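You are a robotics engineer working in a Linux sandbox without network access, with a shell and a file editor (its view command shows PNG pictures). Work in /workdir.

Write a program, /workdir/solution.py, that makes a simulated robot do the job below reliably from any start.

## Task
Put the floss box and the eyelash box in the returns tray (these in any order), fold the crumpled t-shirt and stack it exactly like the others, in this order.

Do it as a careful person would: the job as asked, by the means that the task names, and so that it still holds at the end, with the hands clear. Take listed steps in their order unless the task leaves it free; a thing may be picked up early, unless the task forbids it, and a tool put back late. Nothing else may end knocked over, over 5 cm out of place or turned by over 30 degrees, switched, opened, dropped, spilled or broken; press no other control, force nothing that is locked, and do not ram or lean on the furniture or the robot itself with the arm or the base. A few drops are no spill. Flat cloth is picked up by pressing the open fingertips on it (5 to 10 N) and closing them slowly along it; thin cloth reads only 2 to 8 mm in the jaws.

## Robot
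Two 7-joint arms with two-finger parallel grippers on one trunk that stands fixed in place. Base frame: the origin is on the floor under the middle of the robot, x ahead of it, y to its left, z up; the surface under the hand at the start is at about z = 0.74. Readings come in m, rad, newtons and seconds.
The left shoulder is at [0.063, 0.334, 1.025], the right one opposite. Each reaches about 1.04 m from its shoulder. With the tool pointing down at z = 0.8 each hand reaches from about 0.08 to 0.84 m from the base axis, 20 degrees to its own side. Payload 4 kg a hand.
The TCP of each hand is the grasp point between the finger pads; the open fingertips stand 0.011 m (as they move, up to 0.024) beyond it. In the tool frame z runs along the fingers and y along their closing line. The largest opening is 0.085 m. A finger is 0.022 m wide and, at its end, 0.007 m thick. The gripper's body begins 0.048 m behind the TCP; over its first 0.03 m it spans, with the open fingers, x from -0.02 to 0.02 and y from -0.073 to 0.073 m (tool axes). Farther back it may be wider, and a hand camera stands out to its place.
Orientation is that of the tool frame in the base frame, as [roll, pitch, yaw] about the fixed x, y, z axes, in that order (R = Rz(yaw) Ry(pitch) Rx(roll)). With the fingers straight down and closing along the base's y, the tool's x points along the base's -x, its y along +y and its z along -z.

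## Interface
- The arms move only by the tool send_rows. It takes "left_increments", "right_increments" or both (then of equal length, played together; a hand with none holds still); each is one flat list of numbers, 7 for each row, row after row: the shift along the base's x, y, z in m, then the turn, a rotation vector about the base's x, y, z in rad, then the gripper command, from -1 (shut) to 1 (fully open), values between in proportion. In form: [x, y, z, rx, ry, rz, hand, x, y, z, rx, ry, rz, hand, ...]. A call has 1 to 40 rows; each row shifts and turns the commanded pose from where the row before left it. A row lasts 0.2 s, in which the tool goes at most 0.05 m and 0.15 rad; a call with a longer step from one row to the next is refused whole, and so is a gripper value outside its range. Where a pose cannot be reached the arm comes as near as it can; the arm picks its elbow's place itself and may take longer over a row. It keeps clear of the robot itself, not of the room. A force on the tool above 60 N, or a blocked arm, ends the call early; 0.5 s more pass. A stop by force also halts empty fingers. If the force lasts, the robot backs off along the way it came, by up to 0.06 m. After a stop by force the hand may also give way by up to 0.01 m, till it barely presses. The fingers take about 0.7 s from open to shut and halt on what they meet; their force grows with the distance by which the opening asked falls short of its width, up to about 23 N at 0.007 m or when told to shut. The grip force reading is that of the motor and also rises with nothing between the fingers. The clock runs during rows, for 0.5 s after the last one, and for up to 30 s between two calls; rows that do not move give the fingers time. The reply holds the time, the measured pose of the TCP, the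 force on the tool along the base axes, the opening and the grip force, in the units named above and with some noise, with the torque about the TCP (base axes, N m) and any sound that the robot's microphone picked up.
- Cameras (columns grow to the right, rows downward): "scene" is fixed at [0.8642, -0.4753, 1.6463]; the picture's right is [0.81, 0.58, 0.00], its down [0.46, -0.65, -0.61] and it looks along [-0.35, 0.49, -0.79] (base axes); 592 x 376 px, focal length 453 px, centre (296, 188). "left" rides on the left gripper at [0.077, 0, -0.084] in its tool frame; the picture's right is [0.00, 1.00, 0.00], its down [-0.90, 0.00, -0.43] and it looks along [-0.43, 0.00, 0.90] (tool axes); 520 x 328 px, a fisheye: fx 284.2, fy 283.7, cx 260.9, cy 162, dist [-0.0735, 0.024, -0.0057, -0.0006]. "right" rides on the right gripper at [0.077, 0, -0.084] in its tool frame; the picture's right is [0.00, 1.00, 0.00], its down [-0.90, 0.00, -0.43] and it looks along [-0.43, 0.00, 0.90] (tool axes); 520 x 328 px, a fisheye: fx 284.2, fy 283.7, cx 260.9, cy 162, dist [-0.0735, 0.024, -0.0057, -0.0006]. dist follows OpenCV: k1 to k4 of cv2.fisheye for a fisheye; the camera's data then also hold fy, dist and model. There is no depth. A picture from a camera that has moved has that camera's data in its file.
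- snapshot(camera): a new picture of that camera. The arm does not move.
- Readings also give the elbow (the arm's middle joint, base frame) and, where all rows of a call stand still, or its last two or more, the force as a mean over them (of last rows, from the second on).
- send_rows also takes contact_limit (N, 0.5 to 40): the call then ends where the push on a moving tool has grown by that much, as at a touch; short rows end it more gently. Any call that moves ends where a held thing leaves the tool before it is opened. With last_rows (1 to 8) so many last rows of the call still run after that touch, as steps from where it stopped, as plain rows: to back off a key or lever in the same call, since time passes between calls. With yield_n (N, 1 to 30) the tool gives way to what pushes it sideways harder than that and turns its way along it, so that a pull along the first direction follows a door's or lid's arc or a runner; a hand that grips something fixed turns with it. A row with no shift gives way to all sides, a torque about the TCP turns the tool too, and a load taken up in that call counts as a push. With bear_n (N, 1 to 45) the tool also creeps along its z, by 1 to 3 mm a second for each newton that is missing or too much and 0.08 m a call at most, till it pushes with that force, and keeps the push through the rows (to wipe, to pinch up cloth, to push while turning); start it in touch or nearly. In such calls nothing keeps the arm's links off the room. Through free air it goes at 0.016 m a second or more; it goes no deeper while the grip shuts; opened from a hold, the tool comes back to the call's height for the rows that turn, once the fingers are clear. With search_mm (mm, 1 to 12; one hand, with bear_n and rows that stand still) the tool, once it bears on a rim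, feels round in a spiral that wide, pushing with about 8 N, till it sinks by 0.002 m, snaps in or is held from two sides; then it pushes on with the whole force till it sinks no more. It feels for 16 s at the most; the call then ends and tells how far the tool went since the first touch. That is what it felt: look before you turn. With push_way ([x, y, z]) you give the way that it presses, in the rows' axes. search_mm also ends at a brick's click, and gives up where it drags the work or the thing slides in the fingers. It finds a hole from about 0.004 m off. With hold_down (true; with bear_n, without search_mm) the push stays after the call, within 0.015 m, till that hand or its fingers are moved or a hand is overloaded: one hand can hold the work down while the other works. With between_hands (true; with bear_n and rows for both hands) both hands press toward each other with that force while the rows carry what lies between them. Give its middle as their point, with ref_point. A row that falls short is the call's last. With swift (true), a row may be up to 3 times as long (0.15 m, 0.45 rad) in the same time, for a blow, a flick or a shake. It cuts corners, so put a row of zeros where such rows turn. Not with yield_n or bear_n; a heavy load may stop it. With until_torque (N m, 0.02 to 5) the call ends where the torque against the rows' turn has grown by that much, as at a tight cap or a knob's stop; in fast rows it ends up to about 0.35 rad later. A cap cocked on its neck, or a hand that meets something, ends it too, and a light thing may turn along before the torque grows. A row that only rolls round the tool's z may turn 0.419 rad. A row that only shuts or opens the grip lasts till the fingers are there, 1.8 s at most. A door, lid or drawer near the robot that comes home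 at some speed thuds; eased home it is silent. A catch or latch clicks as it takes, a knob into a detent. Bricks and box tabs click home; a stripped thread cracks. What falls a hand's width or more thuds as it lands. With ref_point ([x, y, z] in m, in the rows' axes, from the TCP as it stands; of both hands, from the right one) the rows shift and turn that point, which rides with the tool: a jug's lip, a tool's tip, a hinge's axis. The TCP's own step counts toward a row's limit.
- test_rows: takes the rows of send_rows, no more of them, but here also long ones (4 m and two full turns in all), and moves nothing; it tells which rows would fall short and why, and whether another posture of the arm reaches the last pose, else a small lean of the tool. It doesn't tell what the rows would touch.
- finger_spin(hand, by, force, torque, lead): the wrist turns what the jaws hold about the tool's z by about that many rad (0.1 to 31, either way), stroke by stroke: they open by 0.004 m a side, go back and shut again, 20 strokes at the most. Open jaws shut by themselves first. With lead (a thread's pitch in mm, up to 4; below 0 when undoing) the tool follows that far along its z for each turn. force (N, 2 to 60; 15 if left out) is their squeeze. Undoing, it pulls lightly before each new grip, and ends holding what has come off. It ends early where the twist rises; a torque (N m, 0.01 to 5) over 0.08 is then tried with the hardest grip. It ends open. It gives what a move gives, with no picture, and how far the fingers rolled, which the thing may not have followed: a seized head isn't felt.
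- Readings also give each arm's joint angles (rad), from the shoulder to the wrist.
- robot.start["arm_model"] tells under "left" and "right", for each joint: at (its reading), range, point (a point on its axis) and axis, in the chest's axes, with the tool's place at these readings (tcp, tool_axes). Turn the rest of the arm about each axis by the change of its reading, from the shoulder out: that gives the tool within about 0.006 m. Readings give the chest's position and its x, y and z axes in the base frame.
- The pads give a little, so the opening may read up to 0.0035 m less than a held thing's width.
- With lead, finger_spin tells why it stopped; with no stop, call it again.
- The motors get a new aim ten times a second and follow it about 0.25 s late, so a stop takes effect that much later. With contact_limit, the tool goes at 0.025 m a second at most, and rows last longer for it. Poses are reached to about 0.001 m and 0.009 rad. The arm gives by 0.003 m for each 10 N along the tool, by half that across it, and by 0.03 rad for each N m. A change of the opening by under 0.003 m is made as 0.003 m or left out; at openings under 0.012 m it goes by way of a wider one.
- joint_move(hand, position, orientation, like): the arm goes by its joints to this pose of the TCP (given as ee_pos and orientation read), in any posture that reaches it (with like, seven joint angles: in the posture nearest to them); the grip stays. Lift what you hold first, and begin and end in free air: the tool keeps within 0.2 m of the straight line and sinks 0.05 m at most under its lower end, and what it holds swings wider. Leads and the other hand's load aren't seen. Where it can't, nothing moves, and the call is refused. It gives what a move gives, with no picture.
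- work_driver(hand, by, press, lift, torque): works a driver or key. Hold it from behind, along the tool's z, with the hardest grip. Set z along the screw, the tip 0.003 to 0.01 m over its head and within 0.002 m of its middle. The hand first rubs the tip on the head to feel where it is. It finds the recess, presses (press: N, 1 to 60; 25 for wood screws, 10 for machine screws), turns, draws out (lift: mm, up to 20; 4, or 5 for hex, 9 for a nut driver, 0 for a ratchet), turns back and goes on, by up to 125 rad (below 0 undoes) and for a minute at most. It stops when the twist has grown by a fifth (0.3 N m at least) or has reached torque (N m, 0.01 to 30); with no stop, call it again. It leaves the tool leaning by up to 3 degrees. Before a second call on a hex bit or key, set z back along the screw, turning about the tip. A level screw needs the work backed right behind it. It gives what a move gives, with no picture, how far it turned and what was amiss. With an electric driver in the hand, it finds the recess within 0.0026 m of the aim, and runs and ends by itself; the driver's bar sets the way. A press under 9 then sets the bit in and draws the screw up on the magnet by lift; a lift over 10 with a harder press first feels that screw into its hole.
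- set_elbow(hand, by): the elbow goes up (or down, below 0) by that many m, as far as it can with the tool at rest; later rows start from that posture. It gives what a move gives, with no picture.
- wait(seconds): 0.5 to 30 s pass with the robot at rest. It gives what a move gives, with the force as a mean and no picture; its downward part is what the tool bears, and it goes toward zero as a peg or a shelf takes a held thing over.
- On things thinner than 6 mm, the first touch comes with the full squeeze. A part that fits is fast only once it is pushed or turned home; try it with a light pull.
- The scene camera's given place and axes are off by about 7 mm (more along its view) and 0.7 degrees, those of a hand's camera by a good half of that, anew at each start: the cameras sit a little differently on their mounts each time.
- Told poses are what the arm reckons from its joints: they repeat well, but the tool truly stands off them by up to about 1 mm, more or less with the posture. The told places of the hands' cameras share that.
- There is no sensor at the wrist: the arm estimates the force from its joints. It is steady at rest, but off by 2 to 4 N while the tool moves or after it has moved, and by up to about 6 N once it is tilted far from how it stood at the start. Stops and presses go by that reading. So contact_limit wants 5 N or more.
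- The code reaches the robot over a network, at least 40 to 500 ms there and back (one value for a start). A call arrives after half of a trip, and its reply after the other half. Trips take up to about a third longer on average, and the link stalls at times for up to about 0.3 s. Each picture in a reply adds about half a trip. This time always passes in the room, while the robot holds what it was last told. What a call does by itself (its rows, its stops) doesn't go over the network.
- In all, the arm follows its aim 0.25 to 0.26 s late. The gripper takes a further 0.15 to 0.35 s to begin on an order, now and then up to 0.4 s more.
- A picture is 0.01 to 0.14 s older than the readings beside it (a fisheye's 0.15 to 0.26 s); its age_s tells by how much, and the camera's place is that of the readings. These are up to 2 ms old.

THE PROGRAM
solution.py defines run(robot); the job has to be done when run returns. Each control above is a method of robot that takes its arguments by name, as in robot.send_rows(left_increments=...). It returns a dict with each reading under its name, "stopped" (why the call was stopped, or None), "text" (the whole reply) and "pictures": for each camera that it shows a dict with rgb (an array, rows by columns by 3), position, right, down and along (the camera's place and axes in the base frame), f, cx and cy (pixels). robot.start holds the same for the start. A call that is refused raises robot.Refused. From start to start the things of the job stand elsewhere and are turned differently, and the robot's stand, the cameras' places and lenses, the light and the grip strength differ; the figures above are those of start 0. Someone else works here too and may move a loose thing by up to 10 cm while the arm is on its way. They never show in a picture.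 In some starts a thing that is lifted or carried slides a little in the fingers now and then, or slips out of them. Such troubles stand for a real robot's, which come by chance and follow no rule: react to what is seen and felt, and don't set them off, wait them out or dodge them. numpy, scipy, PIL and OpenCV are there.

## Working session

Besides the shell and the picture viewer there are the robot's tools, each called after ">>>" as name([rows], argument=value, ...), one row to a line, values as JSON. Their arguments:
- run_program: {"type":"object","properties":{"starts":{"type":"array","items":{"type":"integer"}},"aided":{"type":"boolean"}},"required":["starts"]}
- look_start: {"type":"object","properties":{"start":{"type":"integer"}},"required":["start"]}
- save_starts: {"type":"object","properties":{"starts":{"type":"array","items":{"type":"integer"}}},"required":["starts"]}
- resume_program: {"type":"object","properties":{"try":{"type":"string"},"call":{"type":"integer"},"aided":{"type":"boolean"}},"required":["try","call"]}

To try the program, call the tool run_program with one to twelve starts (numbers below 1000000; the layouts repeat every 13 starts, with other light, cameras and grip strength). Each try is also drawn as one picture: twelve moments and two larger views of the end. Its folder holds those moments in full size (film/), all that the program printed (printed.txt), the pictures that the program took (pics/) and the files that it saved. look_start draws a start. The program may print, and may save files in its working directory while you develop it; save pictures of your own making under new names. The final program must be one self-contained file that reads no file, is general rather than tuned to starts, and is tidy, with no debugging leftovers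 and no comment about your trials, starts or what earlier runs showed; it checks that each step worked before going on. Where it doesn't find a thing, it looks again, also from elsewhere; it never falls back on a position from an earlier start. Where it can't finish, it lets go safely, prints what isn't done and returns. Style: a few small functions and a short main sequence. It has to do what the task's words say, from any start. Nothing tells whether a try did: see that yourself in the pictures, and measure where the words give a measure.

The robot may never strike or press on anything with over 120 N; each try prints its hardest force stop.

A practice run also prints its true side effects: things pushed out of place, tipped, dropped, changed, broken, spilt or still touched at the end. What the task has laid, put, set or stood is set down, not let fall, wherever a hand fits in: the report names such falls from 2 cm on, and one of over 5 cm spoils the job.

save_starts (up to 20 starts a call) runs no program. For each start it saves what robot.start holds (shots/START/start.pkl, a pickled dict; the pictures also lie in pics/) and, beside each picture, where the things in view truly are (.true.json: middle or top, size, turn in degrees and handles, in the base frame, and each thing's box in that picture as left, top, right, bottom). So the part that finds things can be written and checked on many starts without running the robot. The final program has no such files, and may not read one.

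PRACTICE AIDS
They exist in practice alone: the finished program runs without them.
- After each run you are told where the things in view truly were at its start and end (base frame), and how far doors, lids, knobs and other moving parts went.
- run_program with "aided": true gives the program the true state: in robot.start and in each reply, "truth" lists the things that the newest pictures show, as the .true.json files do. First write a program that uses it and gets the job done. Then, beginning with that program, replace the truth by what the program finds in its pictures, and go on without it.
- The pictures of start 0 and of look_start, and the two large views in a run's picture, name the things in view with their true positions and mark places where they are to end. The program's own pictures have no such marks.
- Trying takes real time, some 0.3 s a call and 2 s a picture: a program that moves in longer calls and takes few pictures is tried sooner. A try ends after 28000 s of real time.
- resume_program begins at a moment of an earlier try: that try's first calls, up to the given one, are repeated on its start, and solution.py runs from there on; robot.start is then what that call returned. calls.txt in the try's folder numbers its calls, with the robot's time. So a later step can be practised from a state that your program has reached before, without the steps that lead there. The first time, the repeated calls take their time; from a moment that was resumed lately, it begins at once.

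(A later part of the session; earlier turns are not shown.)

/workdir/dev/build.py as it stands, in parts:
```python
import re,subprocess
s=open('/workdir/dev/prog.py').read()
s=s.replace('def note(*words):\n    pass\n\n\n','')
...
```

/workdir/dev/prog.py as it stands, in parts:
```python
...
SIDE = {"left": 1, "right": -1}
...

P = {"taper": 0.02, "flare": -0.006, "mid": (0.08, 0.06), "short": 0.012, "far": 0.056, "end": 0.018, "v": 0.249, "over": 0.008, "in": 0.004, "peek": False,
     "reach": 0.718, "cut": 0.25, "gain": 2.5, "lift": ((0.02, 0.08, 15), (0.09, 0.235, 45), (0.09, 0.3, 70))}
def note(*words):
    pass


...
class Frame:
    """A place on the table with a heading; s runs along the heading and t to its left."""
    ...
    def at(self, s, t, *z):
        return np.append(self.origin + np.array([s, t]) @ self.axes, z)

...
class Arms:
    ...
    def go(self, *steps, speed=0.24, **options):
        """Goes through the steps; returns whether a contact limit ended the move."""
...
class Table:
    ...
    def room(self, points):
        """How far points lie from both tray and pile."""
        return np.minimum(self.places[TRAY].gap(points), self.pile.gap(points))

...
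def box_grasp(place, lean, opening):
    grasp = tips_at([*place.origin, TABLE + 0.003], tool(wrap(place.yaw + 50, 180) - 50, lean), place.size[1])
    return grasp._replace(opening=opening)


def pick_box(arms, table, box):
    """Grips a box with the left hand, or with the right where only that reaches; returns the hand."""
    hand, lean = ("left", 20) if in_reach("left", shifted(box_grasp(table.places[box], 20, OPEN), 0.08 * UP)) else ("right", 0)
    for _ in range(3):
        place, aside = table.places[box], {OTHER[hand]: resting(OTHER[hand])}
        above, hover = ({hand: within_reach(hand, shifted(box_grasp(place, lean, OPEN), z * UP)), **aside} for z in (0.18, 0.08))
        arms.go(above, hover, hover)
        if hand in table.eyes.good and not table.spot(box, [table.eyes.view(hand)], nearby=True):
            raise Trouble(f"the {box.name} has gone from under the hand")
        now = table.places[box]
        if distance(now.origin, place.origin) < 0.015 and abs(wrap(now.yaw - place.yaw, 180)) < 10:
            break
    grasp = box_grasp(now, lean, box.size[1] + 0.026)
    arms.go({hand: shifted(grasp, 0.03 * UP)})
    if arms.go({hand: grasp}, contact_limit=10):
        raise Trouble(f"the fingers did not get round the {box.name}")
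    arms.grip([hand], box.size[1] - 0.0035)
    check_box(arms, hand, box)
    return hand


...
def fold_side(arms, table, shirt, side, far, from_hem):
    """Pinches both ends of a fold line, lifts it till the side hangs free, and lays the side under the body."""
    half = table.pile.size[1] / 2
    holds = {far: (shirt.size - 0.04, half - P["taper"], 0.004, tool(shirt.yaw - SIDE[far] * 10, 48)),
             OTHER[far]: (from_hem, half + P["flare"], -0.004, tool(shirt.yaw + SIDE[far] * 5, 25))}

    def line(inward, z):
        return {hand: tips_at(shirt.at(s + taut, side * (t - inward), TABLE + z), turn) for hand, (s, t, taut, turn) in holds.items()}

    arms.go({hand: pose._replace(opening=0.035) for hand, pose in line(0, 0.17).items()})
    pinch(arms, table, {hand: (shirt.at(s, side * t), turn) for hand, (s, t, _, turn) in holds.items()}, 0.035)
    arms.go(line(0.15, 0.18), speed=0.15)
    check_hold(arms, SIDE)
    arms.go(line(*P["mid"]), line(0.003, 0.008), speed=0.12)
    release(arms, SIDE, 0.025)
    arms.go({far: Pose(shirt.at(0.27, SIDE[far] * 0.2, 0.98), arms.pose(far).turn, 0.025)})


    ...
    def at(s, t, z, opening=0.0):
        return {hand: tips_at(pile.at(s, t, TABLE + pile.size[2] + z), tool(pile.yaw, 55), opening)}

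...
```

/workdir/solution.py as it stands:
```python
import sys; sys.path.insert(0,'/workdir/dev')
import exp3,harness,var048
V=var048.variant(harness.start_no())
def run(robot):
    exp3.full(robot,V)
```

```bash
cd /workdir; python3 - <<'E'
import re
s=open('dev/prog.py').read()
s=s.replace('''    grasp = box_grasp(now, lean, box.size[1] + 0.026)
''','''    off = max((0, -0.008, 0.008), key=lambda t: min(0.003, *table.room([now.at(0, t + side * 0.055) for side in SIDE.values()])))
    note("off", off)
    grasp = box_grasp(Frame(now.at(0, off), now.yaw, box.size), lean, box.size[1] + 0.026)
''')
s=s.replace('''    arms.go(line(0.15, 0.18), speed=0.15)
''','''    arms.go(*(line(*point) for point in P["arc"][side == SIDE[far]]), speed=0.15)
''')
s=s.replace('P = {"taper": 0.02,','P = {"arc": [[(0.15, 0.18)]] * 2, "taper": 0.026,')
open('dev/prog.py','w').write(s)
E
cat > dev/var050.py <<'E'
def variant(k):
    j=k//13%3; V=dict(peek=False,tag='XYZ'[j]); one=[(0.15,0.18)]
    V['arc']=[[[(0.035,0.1),(0.08,0.15),(0.15,0.18)]]*2,[one,[(0.025,0.085),(0.07,0.135),(0.13,0.16)]],[one,[(0.02,0.11),(0.06,0.165),(0.14,0.18)]]][j]
    return V
E
sed -i 's/var048/var050/g' solution.py; python3 dev/mock.py 034_start9 628; tail -4 tmp/log.txt | cut -c1-200; grep off tmp/log.txt; python3 -c "print([13*j+L for L in (4,10,1,8) for j in (48,49,50)])"
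```

```text
[93 0s] result 0 [-0.105 -0.081] [0.1   0.086]
[99 0s] result 1 [-0.105 -0.081] [0.1   0.086]
[99 0s] print 0.04318441
[102 0s] end real 8 None
[21 0s] off 0
[35 0s] off 0
[628, 641, 654, 634, 647, 660, 625, 638, 651, 632, 645, 658]
```

```bash
cd /workdir; cat solution.py | head -30; cat dev/var050.py; wc dev/prog.py
```

```text
import sys; sys.path.insert(0,'/workdir/dev')
import exp3,harness,var050
V=var050.variant(harness.start_no())
def run(robot):
    exp3.full(robot,V)
def variant(k):
    j=k//13%3; V=dict(peek=False,tag='XYZ'[j]); one=[(0.15,0.18)]
    V['arc']=[[[(0.035,0.1),(0.08,0.15),(0.15,0.18)]]*2,[one,[(0.025,0.085),(0.07,0.135),(0.13,0.16)]],[one,[(0.02,0.11),(0.06,0.165),(0.14,0.18)]]][j]
    return V
  950  5374 44515 dev/prog.py
```

```bash
cd /workdir; cat dev/prog.py | head -520
```

```text
"""Put two boxes in the returns tray, then fold the crumpled t-shirt and stack it on the pile.

The shirt is hung out twice to get it flat and face up. Its sides and then its lower half are laid
under the chest, and the packet is laid on the pile. Lengths are in m and angles in degrees.
"""
from collections import namedtuple
from contextlib import contextmanager, suppress
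from itertools import combinations, permutations, product

import cv2
import numpy as np
from scipy.spatial.transform import Rotation

SIDE = {"left": 1, "right": -1}
OTHER = {"left": "right", "right": "left"}
TABLE = 0.74
OPEN = 0.085
UP = np.array([0.0, 0.0, 1.0])
REACH = 0.712  # from shoulder to wrist
CAMERA, SIGHT = np.array([0.077, 0, -0.084]), np.array([-0.423, 0, 0.906])  # in the tool's axes
FINGERS = [*product((-0.011, 0.011), (-0.037, 0.037), [0.02]), *product((-0.02, 0.02), np.linspace(-0.065, 0.065, 5), [-0.035])]

RES = 0.002
ORIGIN = np.array([0.40, -0.70])
GRID = ORIGIN + RES * np.stack(np.mgrid[:360, :700], -1)

# Half the outline of the spread shirt: along it from the hem, and across from its middle.
HALF_SHIRT = np.array([(0, 0.16), (-0.26, 0.16), (-0.235, 0.205), (-0.335, 0.255), (-0.40, 0.135), (-0.445, 0.055)])
HALF_WIDTH, LENGTH = HALF_SHIRT[0, 1], -HALF_SHIRT[-1, 0]
# The line of its neck and shoulder: across from the middle, and along from the collar's point.
COLLAR = ([0, 0.028, 0.044, 0.051, 0.135], [-0.015, -0.013, -0.003, 0, -0.047])

Pose = namedtuple("Pose", "position turn opening")
Block = namedtuple("Block", "name colour size")


class Trouble(Exception):
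    """A step did not work."""


P = {"arc": [[(0.15, 0.18)]] * 2, "taper": 0.026, "flare": -0.006, "mid": (0.08, 0.06), "short": 0.012, "far": 0.056, "end": 0.018, "v": 0.249, "over": 0.008, "in": 0.004, "peek": False,
     "reach": 0.718, "cut": 0.25, "gain": 2.5, "lift": ((0.02, 0.08, 15), (0.09, 0.235, 45), (0.09, 0.3, 70))}


def note(*words):
    pass


# ---------------------------------------------------------------- geometry

def heading(yaw):
    return np.array([np.cos(np.radians(yaw)), np.sin(np.radians(yaw))])


def bearing(vector):
    return np.degrees(np.arctan2(vector[1], vector[0]))


def wrap(angle, period=360.0):
    return (angle + period / 2) % period - period / 2


def distance(a, b):
    return np.linalg.norm(np.subtract(a, b), axis=-1)


def share(value, low, high):
    return np.clip((value - low) / (high - low), 0, 1)


class Frame:
    """A place on the table with a heading; s runs along the heading and t to its left."""

    def __init__(self, origin, yaw, size=None):
        self.origin, self.yaw, self.size = np.array(origin[:2], float), yaw, size
        self.axes = np.array([heading(yaw), heading(yaw + 90)])

    def at(self, s, t, *z):
        return np.append(self.origin + np.array([s, t]) @ self.axes, z)

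    def local(self, points):
        return (np.asarray(points)[..., :2] - self.origin) @ self.axes.T

    def gap(self, points):
        """How far points lie outside the frame's rectangle."""
        return (abs(self.local(points)) - np.array(self.size[:2]) / 2).max(-1)


def rectangle(points):
    """The smallest rectangle round the points, heading along its long side, away from the robot."""
    centre, size, angle = cv2.minAreaRect((points * 1000).astype(np.float32))
    yaw = angle if size[0] >= size[1] else angle + 90
    return Frame(np.array(centre) / 1000, wrap(yaw, 180), np.sort(size)[::-1] / 1000 + RES)


def area(outline):
    return cv2.contourArea(outline.astype(np.float32))


def turned(turn, axis, angle):
    return Rotation.from_rotvec(np.radians(angle) * np.asarray(axis)) * turn


def tool(yaw, lean=0.0, toward=None):
    """Fingers down with the camera toward yaw, then leant so that they point toward a heading."""
    upright = Rotation.from_euler("xz", [180, yaw], degrees=True)
    return turned(upright, [*heading((yaw if toward is None else toward) - 90), 0], lean)


def tips_at(point, turn, opening=0.0):
    """The pose that has the fingertips round a point, with their lowest corner at its height."""
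    axes = turn.as_matrix()
    beyond = np.sqrt(0.057 ** 2 - (opening / 2 - 0.0055) ** 2) - 0.0325
    rise = 0.011 * abs(axes[2, 0]) + (opening / 2 + 0.007) * abs(axes[2, 1])
    return Pose(np.asarray(point) - beyond * axes[:, 2] + rise * UP, turn, opening)


def shifted(pose, by):
    return pose._replace(position=pose.position + by)


def shoulder(hand):
    return np.array([0.063, SIDE[hand] * 0.334, 1.025])


def nearer_hand(spot):
    return "left" if spot[1] > 0 else "right"


def wrist_from_shoulder(hand, pose):
    return pose.position - 0.31 * pose.turn.as_matrix()[:, 2] - shoulder(hand)


def in_reach(hand, pose):
    return np.linalg.norm(wrist_from_shoulder(hand, pose)) < REACH


def within_reach(hand, pose):
    """The pose drawn level toward the shoulder as far as the arm needs."""
    *out, up = wrist_from_shoulder(hand, pose)
    excess = max(0, np.hypot(*out) - np.sqrt(REACH ** 2 - up ** 2))
    return shifted(pose, [*-excess * heading(bearing(out)), 0])


def looking(hand, spot):
    """The pose from which a hand's camera looks down on a spot as steeply as the arm allows."""
    outward = bearing(spot - shoulder(hand)[:2])
    for turn in (tool(0, 25), tool(outward, 35), tool(outward, 45), tool(outward, 55)):
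        pose = Pose(np.array([*spot, TABLE]) - turn.apply(CAMERA + 0.47 * SIGHT), turn, OPEN)
        if in_reach(hand, pose):
            break
    return within_reach(hand, pose)


def resting(hand, clear_of=0.0):
    """The pose in which a hand waits on its own side, clear of a y where the other works."""
    return looking(hand, [0.654, SIDE[hand] * np.clip(0.33 + SIDE[hand] * clear_of, 0.33, 0.65)])


# ---------------------------------------------------------------- arms

class Arms:
    """Moves the hands through poses; a step is a dict from hand to Pose."""

    def __init__(self, robot):
        self.robot, self.state = robot, dict(robot.start)
        self.opening = {hand: OPEN for hand in SIDE}

    def pose(self, hand):
        turn = Rotation.from_euler("xyz", self.state[hand + "_orientation"])
        return Pose(np.array(self.state[hand + "_ee_pos"]), turn, self.opening[hand])

    def width(self, hand):
        return self.state[hand + "_grip_width"]

    def rows(self, steps, speed):
        now = {hand: self.pose(hand) for step in steps for hand in step}
        rows = {hand: [] for hand in now}
        for step in steps:
            goal = {**now, **step}
            shifts = {hand: goal[hand].position - now[hand].position for hand in now}
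            turns = {hand: (goal[hand].turn * now[hand].turn.inv()).as_rotvec() for hand in now}
            count = 1 + int(max(max(np.linalg.norm(shifts[hand]) / (0.2 * speed), np.linalg.norm(turns[hand]) / 0.145) for hand in now))
            for hand in now:
                for opening in np.linspace(now[hand].opening, goal[hand].opening, count + 1)[1:]:
                    rows[hand].append([*shifts[hand] / count, *turns[hand] / count, np.clip(2 * opening / OPEN - 1, -1, 1)])
            now = goal
        return {hand + "_increments": np.array(rows[hand]) for hand in now}, now

    def send(self, rows, **options):
        reply = self.robot.send_rows(**{key: np.ravel(part).tolist() for key, part in rows.items()}, **options)
        self.state.update(reply)
        return reply["stopped"]

    def go(self, *steps, speed=0.24, **options):
        """Goes through the steps; returns whether a contact limit ended the move."""
        for _ in range(2):
            rows, goal = self.rows(steps, speed)
            self.opening.update({hand: pose.opening for hand, pose in goal.items()})
            for first in range(0, max(map(len, rows.values())), 40):
                stopped = self.send({key: part[first:first + 40] for key, part in rows.items()}, **options)
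                if stopped and "contact_limit" in options:
                    return True
                if stopped:
                    raise Trouble(f"a move was stopped: {stopped}")
            if all(distance(self.pose(hand).position, pose.position) < 0.012 for hand, pose in goal.items()):
                return False
            note("short", {hand: (pose.position.round(3), self.pose(hand).position.round(3), self.state[hand + "_joint angles"]) for hand, pose in goal.items()})
            steps = (goal, goal)
        raise Trouble("a hand did not reach its place")

    def grip(self, hands, opening):
        self.opening.update({hand: opening for hand in hands})
        self.send({hand + "_increments": [0] * 6 + [2 * opening / OPEN - 1] for hand in hands})

    def shift(self, hands, by, **options):
        return self.go({hand: shifted(self.pose(hand), by) for hand in hands}, **options)

    def rise(self, hands, by):
        self.go({hand: within_reach(hand, shifted(self.pose(hand), by * UP)) for hand in hands})

    def unfold(self):
        """Brings both arms into the posture that reaches over the table."""
        for hand in SIDE:
            pose = resting(hand)
            self.state.update(self.robot.joint_move(
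                hand=hand, position=pose.position.tolist(), orientation=pose.turn.as_euler("xyz").tolist(),
                like=[0, 0.6, 0, 1.3, 0, 1.2, 0]))


def let_go(arms):
    """Lowers whatever the hands hold onto what lies below, opens them and lifts them clear."""
    holding = [hand for hand in SIDE if arms.width(hand) > arms.opening[hand] + 0.0008]
    lower = {hand: shifted(arms.pose(hand), (TABLE + 0.03 - arms.pose(hand).position[2]) * UP) for hand in holding}
    with suppress(Trouble, arms.robot.Refused):
        if holding:
            arms.go(lower, contact_limit=8)
    for hand in SIDE:
        with suppress(Trouble, arms.robot.Refused):
            arms.grip([hand], min(OPEN, arms.width(hand) + 0.025))
            arms.rise([hand], max(0, 0.95 - arms.pose(hand).position[2]))


@contextmanager
def attempt(arms):
    """A step that may fail and be tried anew."""
    try:
        yield
    except Trouble as trouble:
        print("Trying again:", trouble)
        let_go(arms)


# ---------------------------------------------------------------- seeing

class View:
    """A picture that can be laid flat on any level plane."""

    def __init__(self, picture, mount=np.zeros(3)):
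        self.picture = picture
        self.axes = np.array([picture[key] for key in ("right", "down", "along")], float)
        self.position = np.array(picture["position"]) + mount @ self.axes
        self.colours = cv2.GaussianBlur(picture["rgb"].astype(np.float32), (0, 0), 0.6)
        if picture.get("model") == "fisheye":
            v, u = np.indices(self.colours.shape[:2])
            u, v = abs(u - picture["cx"]), v - picture["cy"]
            fingers = (u > 82) & (v > np.maximum(36, 0.9 * u - 105))
            self.colours[fingers | (np.hypot(u, v) > 270)] = np.nan
        seen = self.flat(TABLE)[GRID[..., 0] > 0.52]
        seen = seen[np.isfinite(seen[:, 0])]
        green = seen @ [-1, 2, -1]
        table = np.median(seen[green >= np.percentile(green, 70)], 0)
        self.colours = np.dstack([self.colours / table, share(self.colours[..., 1], 250, 240)]).astype(np.float32)

    def flat(self, z):
        """Over GRID at height z: red, green and blue as shares of the table's, and 1 where not burnt out."""
        rays = (np.dstack([GRID, np.full(GRID.shape[:2], z)]) - self.position) @ self.axes.T
        off = np.hypot(rays[..., 0], rays[..., 1]) + 1e-9
        angle = np.minimum(np.arctan2(off, rays[..., 2]), 1.4)
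        lens = self.picture
        fisheye = lens.get("model") == "fisheye"
        radius = angle * np.polyval([*lens["dist"][::-1], 1], angle ** 2) if fisheye else np.tan(angle)
        pixels = rays[..., :2] * (lens["f"] * radius / off)[..., None] + [lens["cx"], lens["cy"]]
        return cv2.remap(self.colours, pixels.astype(np.float32), None, cv2.INTER_LINEAR, borderValue=(np.nan,) * 4)


def mount_error(pictures):
    """How far a hand's camera sits off its told place, from where it sees the open fingertips."""
    light = np.max([cv2.GaussianBlur(p["rgb"].max(2).astype(np.float32), (0, 0), 0.8) for p in pictures], 0)
    marks = []
    for window in (light[185:262, 135:205], light[185:262, 315:385][:, ::-1]):
        dark = window < np.percentile(window, [3, 70]) @ [0.7, 0.3]
        marks += [np.argmax(dark.sum(1) > 2), 70 - np.argmax(dark.sum(0)[::-1] > 2)]
    left_top, left_in, right_top, right_in = marks
    error = np.array([right_in - left_in + 1, 50 - left_top - right_top, 64 - left_in - right_in]) * [0.00027, 0.0003, 0.0005]
    return error if abs(error).max() < 0.011 and abs(left_top - right_top) < 6 else np.zeros(3)


def whiteness(picture):
    return np.mean(picture["rgb"][20:230, 100:420].min(2) > 245)


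class Eyes:
    """Takes views with the hands' cameras."""

    def __init__(self, arms):
        self.arms, self.burnt = arms, dict.fromkeys(SIDE, 0)
        taken = {hand: [arms.robot.start["pictures"][hand]] for hand in SIDE}
        for x, y in ((0.654, 0.33), (0.77, 0.33), (0.72, 0.14)):
            self.aim({hand: (x, side * y) for hand, side in SIDE.items()})
            for hand in SIDE:
                taken[hand].append(self.picture(hand))
        self.mount = {hand: mount_error(taken[hand]) for hand in SIDE}
        self.first = [View(picture, self.mount[hand]) for hand in self.good for picture in taken[hand]]

    @property
    def good(self):
        """The hands whose pictures have not stayed burnt out, or else the better one."""
        return [hand for hand in SIDE if self.burnt[hand] <= max(0.04, min(self.burnt.values()))]

    def aim(self, spots):
        step = {hand: looking(hand, spot) for hand, spot in spots.items()}
        for hand in set(SIDE) - set(step):
            step[hand] = resting(hand, step[OTHER[hand]].position[1])
        self.arms.go(step, step)

    def picture(self, hand):
        """A picture, taken anew a few times while part of it is burnt out."""
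        taken = []
        while len(taken) < 6 and all(whiteness(picture) > 0.015 for picture in taken):
            taken.append(self.arms.robot.snapshot(camera=hand)["pictures"][hand])
        best = min(taken, key=whiteness)
        self.burnt[hand] = max(self.burnt[hand], whiteness(best))
        if len(taken) > 1: note("retaken", hand, [round(whiteness(p), 3) for p in taken], self.good)
        return best

    def view(self, hand):
        return View(self.picture(hand), self.mount[hand])

    def from_above(self, spot):
        """One view from over a spot, or from as near to it as a working camera gets."""
        hand = max(self.good, key=lambda hand: SIDE[hand] * spot[1])
        self.aim({hand: (np.clip(spot[0], 0.56, 0.8), spot[1])})
        view = self.view(hand)
        return view if hand in self.good else self.from_above(spot)

    def from_both_sides(self, x, y):
        if len(self.good) == 2:
            self.aim({hand: (x, y + side * 0.14) for hand, side in SIDE.items()})
            views = [self.view(hand) for hand in SIDE]
            if len(self.good) == 2:
                return views
        return [self.from_above((x, y + side * 0.1)) for side in SIDE.values()]


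def pinkness(c):
    return c[..., 3] * ((c[..., 0] + c[..., 2]) / 2 - c[..., 1]) / np.sqrt(c[..., :3].mean(-1) + 0.05)


def cloth(c):
    """About 1 on the shirts and 0 on the table."""
    pink = pinkness(c)
    return pink / np.percentile(np.append(pink[pink > 0.17], 0.3), 60)


def teal(c):
    return share((c[..., 1] - c[..., 0]) / (c[..., 1] + 0.1), 0.05, 0.2)


def orange(c):
    return share((np.minimum(c[..., 0] - 0.1, c[..., 1]) - c[..., 2]) / (c[..., 1] + 0.1), 0.04, 0.18)


def grey(c):
    return share(pinkness(c), 0.03, 0.08) * share(pinkness(c), 0.22, 0.17) * share(c[..., 1], 1.05, 0.95)


def glare(c):
    """A glossy lid that the light has turned white."""
    tint = np.hypot(c[..., 0] - c[..., 1], c[..., 2] - c[..., 1]) / (c[..., 1] + 0.1)
    return share(tint, 0.05, 0.11) * share(c[..., 1], 0.95, 1.05) * share(pinkness(c), 0.25, 0.2)


FLOSS = Block("floss box", teal, (0.08, 0.045, 0.024))
EYELASH = Block("eyelash box", orange, (0.085, 0.05, 0.02))
TRAY = Block("returns tray", grey, (0.19, 0.13, 0.04))


def fit_block(views, block, allowed, glossy=False):
    """How well the block's outline fits at its best allowed place (up to 1), and that place."""
    def evidence(view):
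        levels = [view.flat(TABLE + z) for z in (0.004, block.size[2])]
        return np.min([np.maximum(block.colour(c), glossy * glare(c)) for c in levels], 0)

    seen = np.nan_to_num(np.fmax.reduce([evidence(view) for view in views]), nan=0.5).astype(np.float32)
    half = int(0.7 * block.size[0] / RES) + 5
    cells = RES * np.stack(np.mgrid[-half:half + 1, -half:half + 1], -1)

    def fit_at(yaw):
        gap = Frame((0, 0), yaw, block.size).gap(cells)
        inside = share(gap, RES / 2, -RES / 2) * (gap > -0.016)
        outside = share(gap, -RES / 2, RES / 2) * (gap < 0.008)
        fit = allowed * cv2.filter2D(seen, -1, inside / inside.sum() - outside / outside.sum())
        return fit.max(), yaw, np.unravel_index(fit.argmax(), fit.shape)

    rough = max(map(fit_at, range(0, 180, 10)))[1]
    fit, yaw, cell = max(map(fit_at, range(rough - 6, rough + 7)))
    note("fit", block.name, round(fit, 2), GRID[cell].round(3), wrap(yaw, 180))
    return fit, Frame(GRID[cell], wrap(yaw, 180), block.size)


def merged(views, score, z):
    """A score over GRID, taken mostly from the view that looks most steeply down on each place."""
    total, weights = 0, 1e-9
    for view in views:
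        colours = view.flat(z)
        weight = np.nan_to_num(colours[..., 3] + 0.03) / (0.1 + distance(GRID, view.position[:2])) ** 4
        total, weights = total + weight * np.nan_to_num(score(colours)), weights + weight
    return total / weights


def outlines(mask):
    """The outlines of a mask's larger patches, as points on the table, the largest first."""
    kernel = np.ones((3, 3), np.uint8)
    mask = cv2.morphologyEx(cv2.morphologyEx(mask.astype(np.uint8), cv2.MORPH_CLOSE, kernel), cv2.MORPH_OPEN, kernel)
    found = [ORIGIN + RES * c[:, 0, ::-1] for c in cv2.findContours(mask, cv2.RETR_EXTERNAL, cv2.CHAIN_APPROX_NONE)[0]]
    return sorted((outline for outline in found if area(outline) > 0.015), key=area, reverse=True)


def table_edge(views):
    """The x of the table's near edge."""
    light = merged(views, lambda c: c[..., 1], TABLE)[:90, abs(GRID[0, :, 1]) < 0.25]
    return GRID[np.argmax(np.median(light, 1) > 0.7), 0, 0]


def find_pile(eyes, near=None, top=None):
    """The top of the pile, heading toward its collar; its size is length, width and height."""
    if near is None:
        found = outlines(merged(eyes.first, cloth, TABLE + 0.05) > 0.55)
        near = rectangle(max(found, key=lambda o: area(o) / np.prod(rectangle(o).size))).origin if found else (0.8, -0.3)
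    for by in ((0, 0), (-0.04, 0.05), (0, -0.08)):
        spot = np.add(near, by)
        above = eyes.from_above(spot)
        z = top or level_of(near, above, eyes.from_above(spot * (1, 0.5) - (0.04, 0))) + 0.005
        for outline in outlines(cloth(above.flat(z - 0.009)) > 0.55):
            pile = rectangle(outline)
            if distance(pile.origin, near) < 0.13 and area(outline) > 0.85 * np.prod(pile.size):
                along = pile.local(outline)[:, 0]
                ends = [np.median(end * along[end * along > 0.35 * pile.size[0]]) for end in (1, -1)]
                note("pile", pile.origin.round(3), round(pile.yaw, 1), pile.size.round(3), round(z, 4), np.round(ends, 3))
                return Frame(pile.origin, pile.yaw + 180 * (ends[0] > ends[1]), (*pile.size, z - TABLE))
    raise Trouble("the pile is not to be seen")


def level_of(spot, first, second):
    """The height at which two views agree best about the cloth round a spot."""
    middle = distance(GRID, spot) < 0.09
    return min(np.arange(TABLE + 0.01, TABLE + 0.14, 0.003), key=lambda z: np.nanmean(abs(cloth(first.flat(z)) - cloth(second.flat(z)))[middle]))


def feel_top(arms, pile):
    """The height of the pile's top, felt with the fingertips."""
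    hand = nearer_hand(pile.origin)
    seen = tips_at(pile.at(-0.07, 0, TABLE + pile.size[2]), tool(0, 25))
    arms.go({hand: shifted(seen, 0.1 * UP), OTHER[hand]: resting(OTHER[hand])}, {hand: shifted(seen, 0.025 * UP)})
    touched = arms.go({hand: shifted(seen, -0.02 * UP)}, contact_limit=6)
    error = arms.pose(hand).position[2] - seen.position[2]
    note("felt", touched, round(TABLE + pile.size[2] + error, 4), arms.state[hand + "_ft_force"])
    arms.rise([hand], 0.1)
    return TABLE + pile.size[2] + touched * error


class Table:
    """Where things were last seen, and the lane between tray and pile in which the shirt is folded."""

    def __init__(self, eyes):
        self.eyes, self.places = eyes, {}
        self.edge = table_edge([view for view in eyes.first if view.axes[2, 2] < -0.97])
        for block in (TRAY, FLOSS, EYELASH):
            if not self.spot(block, eyes.first):
                self.find(block)
        self.pile = find_pile(eyes)
        self.middle = self.lane(HALF_SHIRT * (-1, 1))
        note("table", self.edge, self.edge + 0.004, self.middle)

    def spot(self, block, views, nearby=False, least=0.4):
        """Notes where the views show a block, if they do; nearby keeps to its last place."""
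        allowed = (GRID[..., 0] > self.edge) & (abs(GRID[..., 1]) < 0.56)
        if nearby:
            allowed &= distance(GRID, self.places[block].origin) < 0.125
        for other in set(self.places) - {block, TRAY} if block is not TRAY else ():
            allowed &= self.places[other].gap(GRID) > 0.005
        fit, place = fit_block(views, block, allowed, glossy=nearby and block is not TRAY)
        if fit > least:
            self.places[block] = place
        return fit > least

    def find(self, block):
        """Looks for a block round its last place, and then all over the table."""
        round_it = [self.places[block].origin + by for by in ((-0.06, 0), (-0.1, 0.12), (-0.1, -0.12), (0.08, 0)) if block in self.places]
        all_over = [(x, y) for x in (0.56, 0.78) for y in (0.35, 0.1, -0.1, -0.35)]
        for spots, nearby, least in ((round_it, True, 0.55), (all_over, False, 0.4)):
            if any(self.spot(block, [self.eyes.from_above(spot)], nearby, least) for spot in spots):
                return
        raise Trouble(f"the {block.name} is not to be seen")

    def lane(self, half):
        """The y at which a shape, given by its left half from the table's edge on, has the most room."""
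        half = np.vstack([np.linspace(a, b, 10) for a, b in zip(half, half[1:])])
        shape = np.vstack([half, half * (1, -1)])
        return max(np.arange(-0.15, 0.15, 0.005), key=lambda y: min(self.room(shape + (self.edge, y)).min(), 0.045) - 0.2 * abs(y))

    def room(self, points):
        """How far points lie from both tray and pile."""
        return np.minimum(self.places[TRAY].gap(points), self.pile.gap(points))

    def height(self, spot):
        """The height of what stands under a hand at that spot."""
        return TABLE + max(thing.size[2] * (thing.gap(spot) < 0.055) for thing in (self.places[TRAY], self.pile))
```

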